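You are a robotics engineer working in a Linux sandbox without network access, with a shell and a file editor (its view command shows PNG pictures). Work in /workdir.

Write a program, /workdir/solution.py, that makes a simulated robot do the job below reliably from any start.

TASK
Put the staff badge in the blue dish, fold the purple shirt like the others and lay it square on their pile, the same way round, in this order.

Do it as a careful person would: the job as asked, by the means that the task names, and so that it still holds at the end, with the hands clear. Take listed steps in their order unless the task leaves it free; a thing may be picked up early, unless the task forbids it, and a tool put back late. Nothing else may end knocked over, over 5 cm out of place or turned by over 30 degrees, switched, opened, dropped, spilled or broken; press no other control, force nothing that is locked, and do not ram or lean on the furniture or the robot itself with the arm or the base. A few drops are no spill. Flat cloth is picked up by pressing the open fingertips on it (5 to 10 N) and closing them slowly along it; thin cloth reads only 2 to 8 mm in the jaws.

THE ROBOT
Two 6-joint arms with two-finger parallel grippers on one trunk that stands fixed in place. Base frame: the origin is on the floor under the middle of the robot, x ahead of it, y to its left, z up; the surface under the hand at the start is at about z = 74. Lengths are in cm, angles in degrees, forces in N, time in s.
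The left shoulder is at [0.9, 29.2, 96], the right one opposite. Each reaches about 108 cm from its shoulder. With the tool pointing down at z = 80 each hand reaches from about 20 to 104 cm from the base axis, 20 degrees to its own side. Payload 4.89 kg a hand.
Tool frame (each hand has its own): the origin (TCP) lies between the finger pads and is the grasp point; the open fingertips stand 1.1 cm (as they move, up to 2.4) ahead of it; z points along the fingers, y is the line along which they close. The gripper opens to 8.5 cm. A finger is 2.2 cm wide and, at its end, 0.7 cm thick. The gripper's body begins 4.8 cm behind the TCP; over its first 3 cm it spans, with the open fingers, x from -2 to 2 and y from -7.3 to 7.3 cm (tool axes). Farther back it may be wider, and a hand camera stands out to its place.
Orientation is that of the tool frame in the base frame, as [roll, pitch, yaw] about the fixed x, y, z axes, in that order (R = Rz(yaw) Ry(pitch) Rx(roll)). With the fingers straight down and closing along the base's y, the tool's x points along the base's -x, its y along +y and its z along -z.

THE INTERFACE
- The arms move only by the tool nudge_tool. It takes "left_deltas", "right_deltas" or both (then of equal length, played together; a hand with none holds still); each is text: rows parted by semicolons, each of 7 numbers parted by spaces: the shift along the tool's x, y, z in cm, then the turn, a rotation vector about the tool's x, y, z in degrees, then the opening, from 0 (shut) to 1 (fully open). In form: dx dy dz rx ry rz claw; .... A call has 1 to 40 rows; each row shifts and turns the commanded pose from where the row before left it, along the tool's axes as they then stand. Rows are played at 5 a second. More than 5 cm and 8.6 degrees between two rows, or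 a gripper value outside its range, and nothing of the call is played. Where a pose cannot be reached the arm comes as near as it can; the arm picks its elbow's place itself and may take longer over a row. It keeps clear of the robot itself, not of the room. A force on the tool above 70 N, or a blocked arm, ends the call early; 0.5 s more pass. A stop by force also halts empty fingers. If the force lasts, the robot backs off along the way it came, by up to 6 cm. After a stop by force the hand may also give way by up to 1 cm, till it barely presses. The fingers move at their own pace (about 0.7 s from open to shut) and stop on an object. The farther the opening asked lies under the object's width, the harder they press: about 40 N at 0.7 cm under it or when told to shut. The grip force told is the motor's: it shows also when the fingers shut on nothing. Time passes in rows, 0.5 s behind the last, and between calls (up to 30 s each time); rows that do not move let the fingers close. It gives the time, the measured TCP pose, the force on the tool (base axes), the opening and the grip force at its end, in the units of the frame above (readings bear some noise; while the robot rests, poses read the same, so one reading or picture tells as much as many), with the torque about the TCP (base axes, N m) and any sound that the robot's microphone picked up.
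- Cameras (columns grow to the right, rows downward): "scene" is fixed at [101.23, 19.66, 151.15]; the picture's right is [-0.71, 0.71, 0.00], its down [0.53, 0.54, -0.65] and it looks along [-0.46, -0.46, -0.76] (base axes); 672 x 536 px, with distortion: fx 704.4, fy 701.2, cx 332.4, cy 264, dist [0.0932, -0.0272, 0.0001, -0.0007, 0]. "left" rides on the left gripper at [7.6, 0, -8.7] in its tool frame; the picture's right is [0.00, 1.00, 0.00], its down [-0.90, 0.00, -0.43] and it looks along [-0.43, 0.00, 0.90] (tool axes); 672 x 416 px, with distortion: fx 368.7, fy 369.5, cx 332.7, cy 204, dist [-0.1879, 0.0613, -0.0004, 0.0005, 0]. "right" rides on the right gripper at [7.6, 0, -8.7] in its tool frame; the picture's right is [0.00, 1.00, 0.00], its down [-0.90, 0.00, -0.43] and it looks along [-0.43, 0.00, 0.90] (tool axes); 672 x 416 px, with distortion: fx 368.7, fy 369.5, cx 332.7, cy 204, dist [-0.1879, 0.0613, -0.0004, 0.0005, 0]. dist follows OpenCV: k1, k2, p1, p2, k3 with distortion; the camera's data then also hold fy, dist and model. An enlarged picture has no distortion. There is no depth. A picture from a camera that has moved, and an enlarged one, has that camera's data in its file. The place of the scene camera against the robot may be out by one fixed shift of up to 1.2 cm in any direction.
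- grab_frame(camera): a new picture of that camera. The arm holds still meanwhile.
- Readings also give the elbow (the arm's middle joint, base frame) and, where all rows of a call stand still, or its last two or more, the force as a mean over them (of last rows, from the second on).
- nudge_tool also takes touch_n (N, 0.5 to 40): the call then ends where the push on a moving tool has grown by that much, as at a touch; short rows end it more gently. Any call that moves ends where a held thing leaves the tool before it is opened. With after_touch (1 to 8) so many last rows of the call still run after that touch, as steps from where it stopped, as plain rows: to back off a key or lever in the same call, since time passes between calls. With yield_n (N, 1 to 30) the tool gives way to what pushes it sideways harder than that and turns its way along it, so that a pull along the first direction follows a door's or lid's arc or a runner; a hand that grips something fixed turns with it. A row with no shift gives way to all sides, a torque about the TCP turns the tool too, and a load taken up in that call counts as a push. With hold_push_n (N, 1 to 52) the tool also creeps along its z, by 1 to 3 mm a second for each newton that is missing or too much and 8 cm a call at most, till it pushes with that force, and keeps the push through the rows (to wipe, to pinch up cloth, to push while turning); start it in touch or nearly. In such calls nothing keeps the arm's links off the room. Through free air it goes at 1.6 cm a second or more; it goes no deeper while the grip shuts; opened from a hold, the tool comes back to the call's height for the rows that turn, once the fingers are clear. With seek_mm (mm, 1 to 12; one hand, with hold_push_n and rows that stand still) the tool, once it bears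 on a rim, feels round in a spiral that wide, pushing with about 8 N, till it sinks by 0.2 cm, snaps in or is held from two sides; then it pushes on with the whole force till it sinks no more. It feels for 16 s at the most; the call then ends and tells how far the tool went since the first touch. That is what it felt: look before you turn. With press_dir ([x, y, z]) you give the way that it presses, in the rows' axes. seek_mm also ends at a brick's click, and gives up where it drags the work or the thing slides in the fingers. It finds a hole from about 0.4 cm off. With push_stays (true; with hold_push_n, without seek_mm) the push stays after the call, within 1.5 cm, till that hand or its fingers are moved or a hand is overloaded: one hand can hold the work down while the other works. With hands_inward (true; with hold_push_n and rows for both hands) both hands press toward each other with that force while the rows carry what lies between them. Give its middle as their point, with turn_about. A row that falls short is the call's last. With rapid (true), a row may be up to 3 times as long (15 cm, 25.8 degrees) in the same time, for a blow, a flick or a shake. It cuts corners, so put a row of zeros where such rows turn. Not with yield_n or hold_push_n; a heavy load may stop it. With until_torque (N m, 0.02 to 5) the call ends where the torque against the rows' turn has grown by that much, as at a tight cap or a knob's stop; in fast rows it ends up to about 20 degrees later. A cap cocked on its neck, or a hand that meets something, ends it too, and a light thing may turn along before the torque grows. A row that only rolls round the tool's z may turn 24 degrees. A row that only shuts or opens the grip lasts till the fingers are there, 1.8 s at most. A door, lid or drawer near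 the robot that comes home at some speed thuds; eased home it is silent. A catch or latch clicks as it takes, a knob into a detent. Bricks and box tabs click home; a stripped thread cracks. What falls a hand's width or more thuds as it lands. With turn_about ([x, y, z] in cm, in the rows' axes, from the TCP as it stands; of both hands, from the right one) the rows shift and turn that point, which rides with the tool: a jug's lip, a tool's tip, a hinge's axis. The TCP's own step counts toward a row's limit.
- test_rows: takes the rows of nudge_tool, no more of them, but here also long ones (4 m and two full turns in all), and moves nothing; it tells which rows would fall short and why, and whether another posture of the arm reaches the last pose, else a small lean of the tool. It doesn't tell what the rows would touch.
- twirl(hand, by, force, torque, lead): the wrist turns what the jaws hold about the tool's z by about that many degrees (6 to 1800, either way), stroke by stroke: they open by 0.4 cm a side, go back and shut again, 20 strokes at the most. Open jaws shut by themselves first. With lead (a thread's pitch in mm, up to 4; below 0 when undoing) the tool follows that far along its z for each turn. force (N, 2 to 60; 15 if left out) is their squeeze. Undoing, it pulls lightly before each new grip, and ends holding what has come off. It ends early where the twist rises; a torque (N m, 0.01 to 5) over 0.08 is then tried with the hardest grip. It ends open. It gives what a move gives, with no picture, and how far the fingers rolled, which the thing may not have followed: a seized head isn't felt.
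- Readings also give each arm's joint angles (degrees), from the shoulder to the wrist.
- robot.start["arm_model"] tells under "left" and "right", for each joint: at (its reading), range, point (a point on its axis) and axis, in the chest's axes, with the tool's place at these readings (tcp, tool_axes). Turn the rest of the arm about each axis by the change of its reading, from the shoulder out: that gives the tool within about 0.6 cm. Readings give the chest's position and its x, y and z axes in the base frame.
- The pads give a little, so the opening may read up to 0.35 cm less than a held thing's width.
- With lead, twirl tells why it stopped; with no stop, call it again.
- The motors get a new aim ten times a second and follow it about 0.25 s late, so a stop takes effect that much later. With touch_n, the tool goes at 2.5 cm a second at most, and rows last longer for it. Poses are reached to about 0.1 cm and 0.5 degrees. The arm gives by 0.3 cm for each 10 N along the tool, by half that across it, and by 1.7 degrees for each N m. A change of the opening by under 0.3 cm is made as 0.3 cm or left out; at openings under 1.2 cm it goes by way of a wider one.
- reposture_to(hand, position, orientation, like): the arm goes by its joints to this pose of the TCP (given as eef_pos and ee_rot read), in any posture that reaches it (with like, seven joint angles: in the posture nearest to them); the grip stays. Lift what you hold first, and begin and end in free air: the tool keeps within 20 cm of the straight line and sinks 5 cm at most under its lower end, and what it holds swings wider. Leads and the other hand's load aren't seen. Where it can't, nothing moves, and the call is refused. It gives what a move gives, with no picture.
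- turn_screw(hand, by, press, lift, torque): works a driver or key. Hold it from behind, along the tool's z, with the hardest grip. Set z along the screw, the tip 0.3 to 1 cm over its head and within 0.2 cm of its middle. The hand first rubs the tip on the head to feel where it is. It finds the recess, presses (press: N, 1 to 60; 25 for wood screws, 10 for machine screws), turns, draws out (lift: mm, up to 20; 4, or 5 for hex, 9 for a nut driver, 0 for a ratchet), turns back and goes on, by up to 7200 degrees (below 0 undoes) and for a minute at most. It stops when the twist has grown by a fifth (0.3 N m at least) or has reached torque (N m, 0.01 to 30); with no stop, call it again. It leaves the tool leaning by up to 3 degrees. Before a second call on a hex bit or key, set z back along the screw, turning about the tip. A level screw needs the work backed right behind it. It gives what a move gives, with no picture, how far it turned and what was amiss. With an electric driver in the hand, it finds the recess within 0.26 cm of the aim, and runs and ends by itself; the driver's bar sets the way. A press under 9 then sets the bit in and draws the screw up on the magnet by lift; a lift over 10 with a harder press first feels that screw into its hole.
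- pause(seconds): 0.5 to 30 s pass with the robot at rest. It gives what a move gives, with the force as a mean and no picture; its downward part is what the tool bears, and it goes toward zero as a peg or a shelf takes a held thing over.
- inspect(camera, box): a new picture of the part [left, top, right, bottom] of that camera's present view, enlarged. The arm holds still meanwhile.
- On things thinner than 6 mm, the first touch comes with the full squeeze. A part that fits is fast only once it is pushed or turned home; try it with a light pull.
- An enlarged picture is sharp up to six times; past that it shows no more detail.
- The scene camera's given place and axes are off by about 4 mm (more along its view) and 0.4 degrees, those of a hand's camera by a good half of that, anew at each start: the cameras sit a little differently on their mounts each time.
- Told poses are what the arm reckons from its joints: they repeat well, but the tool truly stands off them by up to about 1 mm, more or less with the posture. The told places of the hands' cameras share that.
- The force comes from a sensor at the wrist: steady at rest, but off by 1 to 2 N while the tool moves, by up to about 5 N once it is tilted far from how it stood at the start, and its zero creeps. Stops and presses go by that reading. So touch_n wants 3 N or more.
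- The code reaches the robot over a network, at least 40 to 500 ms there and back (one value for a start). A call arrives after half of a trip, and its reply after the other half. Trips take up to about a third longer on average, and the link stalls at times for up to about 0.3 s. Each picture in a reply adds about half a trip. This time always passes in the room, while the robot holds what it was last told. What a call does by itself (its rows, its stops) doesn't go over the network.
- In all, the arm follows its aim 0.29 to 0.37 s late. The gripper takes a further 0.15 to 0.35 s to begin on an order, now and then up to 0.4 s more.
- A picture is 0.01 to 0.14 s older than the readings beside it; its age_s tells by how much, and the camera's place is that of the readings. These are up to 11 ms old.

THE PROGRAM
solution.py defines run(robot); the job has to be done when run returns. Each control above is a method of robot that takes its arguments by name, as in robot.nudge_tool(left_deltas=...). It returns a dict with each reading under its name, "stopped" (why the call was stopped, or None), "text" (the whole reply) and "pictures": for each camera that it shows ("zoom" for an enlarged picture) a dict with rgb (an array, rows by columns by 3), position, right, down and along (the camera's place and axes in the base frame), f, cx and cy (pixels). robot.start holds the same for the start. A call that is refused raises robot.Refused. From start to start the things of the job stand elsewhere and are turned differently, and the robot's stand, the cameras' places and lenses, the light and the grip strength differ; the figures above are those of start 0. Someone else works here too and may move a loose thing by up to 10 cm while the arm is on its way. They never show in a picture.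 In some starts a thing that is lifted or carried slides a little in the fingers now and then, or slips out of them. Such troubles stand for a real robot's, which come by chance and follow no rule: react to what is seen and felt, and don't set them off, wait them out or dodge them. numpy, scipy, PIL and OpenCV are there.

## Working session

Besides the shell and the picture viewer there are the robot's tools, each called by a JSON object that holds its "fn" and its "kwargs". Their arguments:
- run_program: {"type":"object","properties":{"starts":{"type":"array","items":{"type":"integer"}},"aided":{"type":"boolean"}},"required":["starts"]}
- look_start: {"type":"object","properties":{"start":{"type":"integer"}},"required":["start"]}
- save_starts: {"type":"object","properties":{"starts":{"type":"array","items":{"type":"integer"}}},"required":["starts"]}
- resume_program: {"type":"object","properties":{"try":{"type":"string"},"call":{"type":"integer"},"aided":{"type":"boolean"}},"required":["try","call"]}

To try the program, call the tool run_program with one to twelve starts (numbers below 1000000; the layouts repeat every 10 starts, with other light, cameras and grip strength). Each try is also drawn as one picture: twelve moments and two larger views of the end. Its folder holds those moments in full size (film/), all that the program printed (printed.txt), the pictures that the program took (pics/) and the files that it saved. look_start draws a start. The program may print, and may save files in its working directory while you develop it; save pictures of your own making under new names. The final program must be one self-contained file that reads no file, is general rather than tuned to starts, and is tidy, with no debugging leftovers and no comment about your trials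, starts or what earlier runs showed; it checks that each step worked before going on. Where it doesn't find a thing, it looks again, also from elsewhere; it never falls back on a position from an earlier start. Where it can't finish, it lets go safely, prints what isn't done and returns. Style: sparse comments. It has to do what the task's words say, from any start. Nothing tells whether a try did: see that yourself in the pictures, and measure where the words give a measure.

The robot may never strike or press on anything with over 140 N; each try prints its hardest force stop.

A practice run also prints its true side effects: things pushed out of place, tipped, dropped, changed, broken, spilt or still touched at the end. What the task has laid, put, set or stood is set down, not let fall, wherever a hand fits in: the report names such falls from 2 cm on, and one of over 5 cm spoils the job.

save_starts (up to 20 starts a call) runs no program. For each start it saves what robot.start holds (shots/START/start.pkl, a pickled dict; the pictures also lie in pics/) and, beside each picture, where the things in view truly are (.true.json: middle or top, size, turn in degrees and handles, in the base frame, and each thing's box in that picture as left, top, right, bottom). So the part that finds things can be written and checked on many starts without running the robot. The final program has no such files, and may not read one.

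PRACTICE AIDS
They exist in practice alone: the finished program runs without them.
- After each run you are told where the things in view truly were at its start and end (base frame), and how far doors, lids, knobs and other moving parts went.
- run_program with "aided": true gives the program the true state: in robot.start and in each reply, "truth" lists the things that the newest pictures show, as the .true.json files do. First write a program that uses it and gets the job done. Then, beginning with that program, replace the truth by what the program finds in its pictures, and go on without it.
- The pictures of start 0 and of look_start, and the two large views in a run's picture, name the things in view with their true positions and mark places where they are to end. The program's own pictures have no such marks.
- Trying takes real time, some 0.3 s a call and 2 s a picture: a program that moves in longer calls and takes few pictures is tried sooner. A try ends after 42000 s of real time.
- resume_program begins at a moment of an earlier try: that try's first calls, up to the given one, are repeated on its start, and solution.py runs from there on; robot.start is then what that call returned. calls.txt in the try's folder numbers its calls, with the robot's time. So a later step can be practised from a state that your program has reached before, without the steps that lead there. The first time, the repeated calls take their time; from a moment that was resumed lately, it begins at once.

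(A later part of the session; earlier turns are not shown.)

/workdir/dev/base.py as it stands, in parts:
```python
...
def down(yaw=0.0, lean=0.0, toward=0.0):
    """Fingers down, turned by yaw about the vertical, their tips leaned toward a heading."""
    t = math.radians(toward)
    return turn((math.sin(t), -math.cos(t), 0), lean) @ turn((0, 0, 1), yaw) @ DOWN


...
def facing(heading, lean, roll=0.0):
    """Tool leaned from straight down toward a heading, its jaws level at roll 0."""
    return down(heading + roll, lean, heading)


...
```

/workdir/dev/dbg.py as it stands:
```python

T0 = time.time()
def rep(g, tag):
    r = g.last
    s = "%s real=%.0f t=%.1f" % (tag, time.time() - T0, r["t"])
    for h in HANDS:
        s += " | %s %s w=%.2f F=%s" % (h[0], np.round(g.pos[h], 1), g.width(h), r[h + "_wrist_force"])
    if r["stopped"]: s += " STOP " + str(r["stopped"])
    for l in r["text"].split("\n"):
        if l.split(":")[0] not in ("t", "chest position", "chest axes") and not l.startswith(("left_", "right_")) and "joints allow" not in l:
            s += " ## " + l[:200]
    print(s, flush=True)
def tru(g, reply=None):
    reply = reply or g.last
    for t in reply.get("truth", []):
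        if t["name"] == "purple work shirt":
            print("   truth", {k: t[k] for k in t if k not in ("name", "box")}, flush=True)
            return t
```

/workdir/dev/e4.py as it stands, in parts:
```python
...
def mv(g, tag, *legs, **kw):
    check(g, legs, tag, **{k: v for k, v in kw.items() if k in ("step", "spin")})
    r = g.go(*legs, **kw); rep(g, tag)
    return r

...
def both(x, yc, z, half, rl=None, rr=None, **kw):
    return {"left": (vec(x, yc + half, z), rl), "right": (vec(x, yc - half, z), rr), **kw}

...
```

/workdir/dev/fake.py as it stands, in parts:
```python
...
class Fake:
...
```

```bash
cd /workdir && cat dev/e4.py && cat dev/fake.py && cat dev/mk.py
```

```text
import os
WALL = -58.5
KEYS = __KEYS__

def check(g, legs, tag, **kw):
    for h, poses in g.plan(legs, **kw).items():
        ps = [posture(h, p, r) for p, r, c in poses]
        sp = min(k["spare"] for k in ps)
        wy = min(min(k["wrist"][1], k["elbow"][1]) for k in ps) - WALL
        q = np.array([k["q"] for k in ps])
        if sp < 0.5 or wy < 7.5 or q[:, 4].min() < 20 or q[:, 4].max() > 160 or abs(q[:, 5]).max() > 172 or q[:, 2].max() > 158 or q[:, 3].max() > 265:
            print("   WARN", tag, h, "spare %.1f wall %.1f" % (sp, wy), q.min(0).round(), q.max(0).round())

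def mv(g, tag, *legs, **kw):
    check(g, legs, tag, **{k: v for k, v in kw.items() if k in ("step", "spin")})
    r = g.go(*legs, **kw); rep(g, tag)
    return r

def find(g, name):
    return [t for t in g.seen if t["name"] == name][0]

def hang_pose(h, dh=0):
    s = SIDE[h]
    return vec(64, s * 10 + 3, 170), facing(-s * (20 + dh), 90)

def view_pose(h, z=124):
    s = SIDE[h]
    tg = vec(66, -s * 10 + 3, z); eye = vec(35, s * 23 + 3, z)
    return aim(eye, tg, np.cross(unit(tg - eye), (0, 0, 1)) * s)

def badge(g):
    h = "right"
    mv(g, "survey", {h: aim(vec(58, -24, 122), vec(80, -24, 74), (1, 0, 0)), "left": (vec(52, 32, 112),)})
    g.seen = g.robot.grab_frame(camera=h)["truth"] + g.robot.start["truth"]
    b, d = find(g, "staff badge"), find(g, "blue dish")
    r = facing(b["yaw"], 20)
    p = vec(*b["centre"][:2], 74.55) - r[:, 2] * (ext(3.4) - 0.3) + UP * 0.1
    mv(g, "b above", {h: (p + UP * 16, r, 0.7), "left": (vec(52, 32, 112),)}, {h: (p + UP * 3,)})
    mv(g, "b down", {h: (p,)}, step=1.5)
    mv(g, "b shut", {h: (None, None, 0.3)})
    c = vec(*d["centre"][:2], 0)
    for lean in range(20, 50, 2):
        r = facing(d["yaw"], lean)
        q = c - 1.5 * unit(r[:, 2] * vec(1, 1, 0)) + UP * (74.95 + 2.8 * math.sin(math.radians(lean - 20))) - r[:, 2] * (ext(3.4) - 0.3) + UP * 0.3
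        if min(posture(h, q + UP * k, r)["wrist"][1] for k in (0, 14)) > WALL + 8:
            break
    print("lean", lean)
    mv(g, "b carry", {h: (g.pos[h] + UP * 17,)}, {h: (vec(72, -25, 92), r)}, {h: (q + UP * 14,)}, {h: (q + UP * 2,)})
    mv(g, "b set", {h: (q - UP * 0.5,)}, step=0.5, touch_n=4)
    mv(g, "b open", {h: (None, None, 0.53)})
    mv(g, "b up", {h: (g.pos[h] + UP * 4,), "step": 2}, {h: (g.pos[h] + vec(0, 5, 17),)})
    g.look(h)

def shut(g, hands, mode, rise=0.15):
    if mode == 0:
        mv(g, "shut", {h: (g.pos[h] + UP * rise, None, 0.0) for h in hands})
    else:
        n = 4
        legs = [{h: (g.pos[h] + g.rot[h][:, 0] * (0.3 * (i % 2)) + UP * rise, None, g.claw[h] * (1 - i / n)) for h in hands} for i in range(1, n + 1)]
        mv(g, "shut", *legs, {"n": 4})

def air(g, h, p):
    r = facing(-SIDE[h] * 35, 60)
    p = vec(*p) + vec(0, 0, 2.0)
    mv(g, "pre", {h: (p - r[:, 2] * 9, r, 1.0)})
    t = tru(g, g.robot.grab_frame(camera=h))
    p = vec(*t["own_corners"][3]) + vec(0, 0, 1.5)
    mv(g, "in", {h: (p,)}, step=3)
    mv(g, "shut", {h: (g.pos[h] + r[:, 2] * 0.4, None, 0.0)}, {"n": 4})

def both(x, yc, z, half, rl=None, rr=None, **kw):
    return {"left": (vec(x, yc + half, z), rl), "right": (vec(x, yc - half, z), rr), **kw}

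def top_view(g, h, tag, also=None):
    s = SIDE[h]
    leg = {h: aim(vec(62, -3 + s * 14, 128), vec(84, -3 + s * 4, 74), (1, 0, 0))}
    mv(g, tag, {**leg, **(also or {})})
    return tru(g, g.robot.grab_frame(camera=h))

def run(robot):
    g = Rig(robot)
    k = KEYS.get(round(float(robot.start["pictures"]["scene"]["position"][0]), 2), 0)
    print("variant", k, os.getcwd())
    if k == 0:
        for d in (0.05, 0.1, 0.2, 0.3, 0.5):
            for c in (0.0, 1.0):
                t = g.last["t"]
                g.go({"left": (g.pos["left"] + UP * d * 4, None, c), "n": 4})
                print("close test", d, c, round(g.last["t"] - t, 2), g.width("left"))
    badge(g)
    h = "right"
    mv(g, "above", {h: (vec(77, -9.5, 90), down(0), 4.5 / 8.5), "left": view_pose("left")}, {h: (vec(77, -9.5, 80),)})
    if k == 0:
        from_ = g.look("left")
        robot.inspect(camera="left", box=[0, 100, 300, 286]); robot.inspect(camera="left", box=[372, 100, 672, 286])
    mv(g, "press", {h: (vec(77, -9.5, 76.5),), "step": 1.8})
    shut(g, [h], k % 2)
    mv(g, "hang", {h: (g.pos[h] + vec(-5, 0, 35), facing(20, 30))}, {h: hang_pose(h, (0, 30, -15)[k % 3])})
    t = tru(g, robot.grab_frame(camera="left"))
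    if g.width(h) < 0.05:
        return
    air(g, "left", t["own_corners"][3])
    yc, H = -4.0, 34.3
    rl, rr = facing(-5, 55), facing(-5, 55)
    mv(g, "spread", both(80, yc, 134, H, rl, rr))
    tru(g, robot.grab_frame(camera="scene")); g.look("left"); g.look("right")
    if k >= 8:
        hem_way(g, k, yc, H)
        return
    lo_l, lo_r = facing(0, 15), down(0, 20, -60)
    # hem first
    mv(g, "far", both(101, yc, 124, H), both(101, yc, 116, H, step=3))
    tru(g, robot.grab_frame(camera="scene"))
    a = k // 2
    if a == 0:
        mv(g, "lay", both(92, yc, 104, H), both(62, yc, 82, H, lo_l, lo_r), both(58, yc, 80, H), both(68, yc, 80, H, step=2.5))
    elif a == 1:
        mv(g, "lay", both(92, yc, 104, H), both(62, yc, 88, H, lo_l, lo_r), both(69, yc, 80, H, step=2.5))
    elif a == 2:
        mv(g, "lay", both(92, yc, 104, H), both(66, yc, 86, H, down(0, 20, 180), down(0, 25, -120)), both(70, yc, 80, H - 2.5, step=2.5))
    else:
        mv(g, "lay", both(90, yc, 104, H), both(54, yc, 84, H, lo_l, lo_r), both(54, yc, 78, H), both(69, yc, 80, H, step=2.5))
    tru(g, robot.grab_frame(camera="scene")); g.look("left"); g.look("right")
    x = g.pos["left"][0]
    for h in ("right", "left"):
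        s = SIDE[h]
        r = down(0, 15, -s * 60)
        mv(g, "sleeve", {h: (vec(x, yc + s * 25, 88),)}, {h: (vec(x, yc + s * 9, 87), r)}, {h: (vec(x, yc - s * 4.5, 78.5),), "step": 3})
        mv(g, "open", {h: (None, None, 0.4)})
        if h == "right":
            t = top_view(g, h, "look") if False else None
            mv(g, "away", {h: (g.pos[h] + vec(0, 0, 8),)}, {h: aim(vec(58, -24, 118), vec(80, -8, 74), (1, 0, 0))})
            tru(g, robot.grab_frame(camera=h))
        else:
            mv(g, "away", {h: (g.pos[h] + vec(0, 0, 8),)}, {h: aim(vec(58, 16, 118), vec(80, 0, 74), (1, 0, 0))})
            g.look("right")
            t = tru(g, robot.grab_frame(camera=h))
    nx, ny = t["neck"][:2]
    U = (11.0, 9.0)[k % 2]
    px = max(nx + 3.5, 61.7)
    rl, rr = down(-90, 20, -90), down(90, 20, 90)
    w = 4.5
    def tip(y, r): return vec(px, y, 74.55) - r[:, 2] * ext(w)
    pl, pr = tip(ny + U, rl), tip(ny - U, rr)
    mv(g, "over", {"left": (pl + UP * 12, rl, w / 8.5), "right": (pr + UP * 12, rr, w / 8.5)}, {"left": (pl + UP * 3,), "right": (pr + UP * 3,)})
    g.look("left"); g.look("right")
    mv(g, "press", {"left": (pl,), "right": (pr,), "step": 1.5})
    shut(g, HANDS, k % 2)
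    U += 0.8
    mv(g, "lift", both(px + 8, ny, 105, U), both(75, ny, 140, U, down(-90, 45, -30), down(90, 45, 30)))
    tru(g, robot.grab_frame(camera="scene")); g.look("left"); g.look("right")
    Y = 28.9
    mv(g, "carry", both(80, Y, 139, U, down(-90, 65, -15), down(70, 70, 35)), both(83, Y, 134, U, step=2))
    tru(g, robot.grab_frame(camera="scene"))
    mv(g, "lay", both(78, Y, 130, U), both(59, Y, 110, U, down(-90, 40, -15), down(90, 45, 35)), both(61, Y, 106, U), step=3)
    tru(g, robot.grab_frame(camera="scene"))
    mv(g, "lay", both(70, Y, 102, U), both(91, Y, 82, U, down(-90, 25, -15), down(90, 45, 35)), both(92, Y, 81, U), step=3)
    mv(g, "open", {h: (None, None, 0.3) for h in HANDS})
    mv(g, "away", {"left": (g.pos["left"] + vec(4, 0, 8),), "right": (g.pos["right"] + vec(0, -1, 8),)},
       {"left": aim(vec(66, 29, 122), vec(80, 29, 74), (1, 0, 0)), "right": aim(vec(50, -8, 108), vec(80, 29, 76), (0, 0, 1))})
    tru(g, robot.grab_frame(camera="left")); g.look("right")

def hem_way(g, k, yc, H):
    # hem laid on the table, the rest heaped behind it
    mv(g, "near", both(68, yc - 5, 125, H), both(70, yc - 5, 119, H, step=3))
    mv(g, "lay", both(78, yc - 5, 113, H), both(98, yc - 5, 95, H - 4, facing(-10, 35), facing(0, 30)), both(99, yc - 5, 81, 20))
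    mv(g, "open", {h: (None, None, 0.6) for h in HANDS})
    mv(g, "away", {h: (g.pos[h] + vec(-3, 0, 12),) for h in HANDS},
       {"left": aim(vec(58, 12, 118), vec(80, -4, 74), (1, 0, 0)), "right": aim(vec(58, -26, 118), vec(80, -12, 74), (1, 0, 0))})
    g.look("right")
    t = tru(g, g.robot.grab_frame(camera="left"))
    c = sorted(t["own_corners"][:2], key=lambda p: -p[1])
    w = 4.0
    yaw = 45 if k % 2 else 0
    rl, rr = down(yaw), down(-yaw)
    pl = vec(c[0][0] + 2, c[0][1] - 1.8, 74.1 + ext(w)); pr = vec(c[1][0] + 2, c[1][1] + 1.8, 74.1 + ext(w))
    mv(g, "over", {"left": (pl + UP * 12, rl, w / 8.5), "right": (pr + UP * 12, rr, w / 8.5)}, {"left": (pl + UP * 3,), "right": (pr + UP * 3,)})
    g.look("left"); g.look("right")
    mv(g, "press", {"left": (pl,), "right": (pr,), "step": 1.5})
    shut(g, HANDS, k // 2 % 2)
    U = 20.3
    yc = -8
    rl, rr = down(yaw, 40, -15), down(-yaw, 40, 10)
    mv(g, "lift", both(76, yc, 105, U), both(70, yc, 143, U, rl, rr), {"n": 3})
    tru(g, g.robot.grab_frame(camera="scene")); g.look("left"); g.look("right")
    if k < 10:
        mv(g, "lay", both(50, yc, 140, U), both(50, yc, 124, U), both(62, yc, 122, U))
    else:
        mv(g, "lay", both(62, yc, 136, U), both(65, yc, 131, U, step=2.5))
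    tru(g, g.robot.grab_frame(camera="scene"))
    mv(g, "lay", *([both(76, yc, 124, U)] if k < 10 else [both(72, yc, 126, U)]), both(100, yc, 102, U), both(98, yc, 96, U))
    tru(g, g.robot.grab_frame(camera="scene"))
    V = U if k % 2 == 0 else 7.5
    mv(g, "lay", both(90, yc, 93, (U + V) / 2, down(yaw, 30, -70), down(-yaw, 30, 70)), both(76, yc, 79, V), step=3)
    mv(g, "open", {h: (None, None, 0.35) for h in HANDS})
    mv(g, "away", {h: (g.pos[h] + vec(0, SIDE[h] * 2, 12),) for h in HANDS},
       {"left": aim(vec(58, 12, 118), vec(80, -4, 74), (1, 0, 0)), "right": aim(vec(58, -26, 118), vec(80, -12, 74), (1, 0, 0))})
    g.look("right")
    t = tru(g, g.robot.grab_frame(camera="left"))
"""Kinematic stand-in for the robot: checks rows and estimates time."""
import sys, pickle, json, runpy, numpy as np
from scipy.spatial.transform import Rotation
class Fake:
    class Refused(Exception): pass
    def __init__(s, n, truth=None):
        s.start = pickle.load(open(f"/workdir/shots/{n}/start.pkl", "rb"))
        th = []
        for c in ("scene", "left", "right"): th += json.load(open(f"/workdir/shots/{n}/pics/000_{c}.true.json"))["things"]
        s.start["truth"] = th
        s.st = dict(s.start); s.t = 0; s.truth = truth
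    def nudge_tool(s, **kw):
        st = dict(s.st); n = 0
        for h in ("left", "right"):
            if h + "_deltas" in kw:
                p = np.array(st[h + "_eef_pos"]); r = Rotation.from_euler("xyz", st[h + "_ee_rot"], degrees=True).as_matrix()
                rows = kw[h + "_deltas"].split(";"); n = len(rows); assert n <= 40
                k = 3 if kw.get("rapid") else 1
                for row in rows:
                    v = np.array(row.split(), float)
                    assert np.linalg.norm(v[:3]) <= 5 * k and (np.linalg.norm(v[3:6]) <= 8.6 * k) and 0 <= v[6] <= 1, row
                    p = p + r @ v[:3]; r = r @ Rotation.from_rotvec(v[3:6], degrees=True).as_matrix()
                st[h + "_eef_pos"] = list(p); st[h + "_ee_rot"] = list(Rotation.from_matrix(r).as_euler("xyz", degrees=True)); st[h + "_grip_width"] = max(0.3, v[6] * 8.5)
        s.t += n * 0.2 + 0.9; st["t"] = s.t; s.st = st
        return st
    def grab_frame(s, camera):
        st = dict(s.st)
        if s.truth: st["truth"] = s.truth(s) + s.start["truth"] + [{"name":"blue dish","centre":[75,-51.5,75],"yaw":-85}]
        return st
    def inspect(s, **k): return s.st
    def pause(s, seconds): return s.st
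import sys,pickle
starts=[int(a) for a in sys.argv[2:]]
keys={round(float(pickle.load(open(f'/workdir/shots/{n}/start.pkl','rb'))['pictures']['scene']['position'][0]),2):i for i,n in enumerate(starts)}
assert len(keys)==len(starts)
s=''.join(open('/workdir/dev/'+f).read() for f in sys.argv[1].split(','))
open('/workdir/solution.py','w').write(s.replace('__KEYS__',repr(keys)))
```

```bash
cd /workdir && python3 - <<'E'
s=open('dev/e4.py').read()
s=s.replace('''    mv(g, "near", both(68, yc - 5, 125, H), both(70, yc - 5, 119, H, step=3))
    mv(g, "lay", both(78, yc - 5, 113, H), both(98, yc - 5, 95, H - 4, facing(-10, 35), facing(0, 30)), both(99, yc - 5, 81, 20))''','''    mv(g, "near", both(68, yc - 3, 125, H, None, facing(-15, 55)), both(70, yc - 3, 119, H, step=3))
    mv(g, "lay", both(78, yc - 3, 113, H), both(98, yc - 3, 95, H - 4, facing(-10, 35), facing(-10, 30)), both(99, yc - 3, 81, 20))''')
open('dev/e4.py','w').write(s)
E
python3 dev/mk.py base.py,dbg.py,e4.py 0 1 5 10 11 15 20 21 25 30 31 35
cat dev/chk.py
cat > dev/chk4.py <<'E'
import sys, runpy, numpy as np, io, contextlib
sys.path.insert(0,'/workdir/dev')
from fake import Fake
m=runpy.run_path('/workdir/solution.py')
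def truth(s):
    return [{"name":"purple work shirt","own_corners":[[62,14,74.5],[62,-28,74.5],[70,0,100],[62,8,106]],"neck":[60,-4,75]}]
for n in (0,1,5,10,11,15,20,21,25,30,31,35):
    b=io.StringIO(); f=Fake(n,truth)
    with contextlib.redirect_stdout(b): m['run'](f)
    print(n, round(f.t), [l for l in b.getvalue().split('\n') if 'WARN' in l])
E
python3 dev/chk4.py
```

```text
from kin import *
print(ik("right", vec(62,-8,172), facing(20,90)), ik("left", vec(62,15,172), facing(-20,90)))
for h,s,tg,eyes in (("left",1,vec(62,-8,125),[vec(36,25,125),vec(55,48,125),vec(75,42,125)]),("right",-1,vec(62,15,125),[vec(36,-15,125),vec(48,-25,125),vec(62,-28,125)])):
    for eye in eyes:
        for f in (1,0,-1):
            a=unit(tg-eye); side=np.cross(a,(0,0,1))*f*s if f else (0,0,1)
            p,r=aim(eye,tg,side)
            print(h,eye,f,p.round(),r[:,2].round(2),ik(h,p,r))
0 106 []
1 92 []
5 88 []
10 91 []
11 90 []
15 92 []
20 89 []
21 93 []
25 74 ['   WARN lay right spare 10.9 wall 6.9 [-10.  41.  60. 114.  61.  -8.] [ -3.  48.  96. 145.  78.   1.]', '   WARN open right spare 27.0 wall 7.3 [-10.  41.  96. 143.  61.  -8.] [-10.  41.  96. 143.  61.  -8.]', '   WARN away right spare 20.2 wall 5.7 [-11.  14.  83.  96.  60. -10.] [ -2.  38.  95. 139.  72.  -2.]']
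30 76 ['   WARN survey right spare 15.9 wall 7.5 [-14.  -3.  73.  88.  90. -14.] [ 4. 16. 99. 97. 90.  4.]']
31 76 ['   WARN lay right spare 10.9 wall 6.9 [-10.  41.  60. 114.  61.  -8.] [ -3.  48.  96. 145.  78.   1.]', '   WARN open right spare 27.0 wall 7.3 [-10.  41.  96. 143.  61.  -8.] [-10.  41.  96. 143.  61.  -8.]', '   WARN away right spare 20.2 wall 5.7 [-11.  14.  83.  96.  60. -10.] [ -2.  38.  95. 139.  72.  -2.]']
35 77 []
```

```bash
cd /workdir && python3 - <<'E'
s=open('dev/e4.py').read()
s=s.replace("down(yaw, 30, -70), down(-yaw, 30, 70)), both(76, yc, 79, V)","down(yaw, 20, -40), down(-yaw, 20, 40)), both(76, yc, 79, V)")
open('dev/e4.py','w').write(s)
E
python3 dev/mk.py base.py,dbg.py,e4.py 0 1 5 10 11 15 20 21 25 30 31 35; python3 dev/chk4.py
```

```text
0 106 []
1 92 []
5 88 []
10 91 []
11 90 []
15 92 []
20 89 []
21 93 []
25 74 []
30 76 ['   WARN survey right spare 15.9 wall 7.5 [-14.  -3.  73.  88.  90. -14.] [ 4. 16. 99. 97. 90.  4.]']
31 75 []
35 76 []
```

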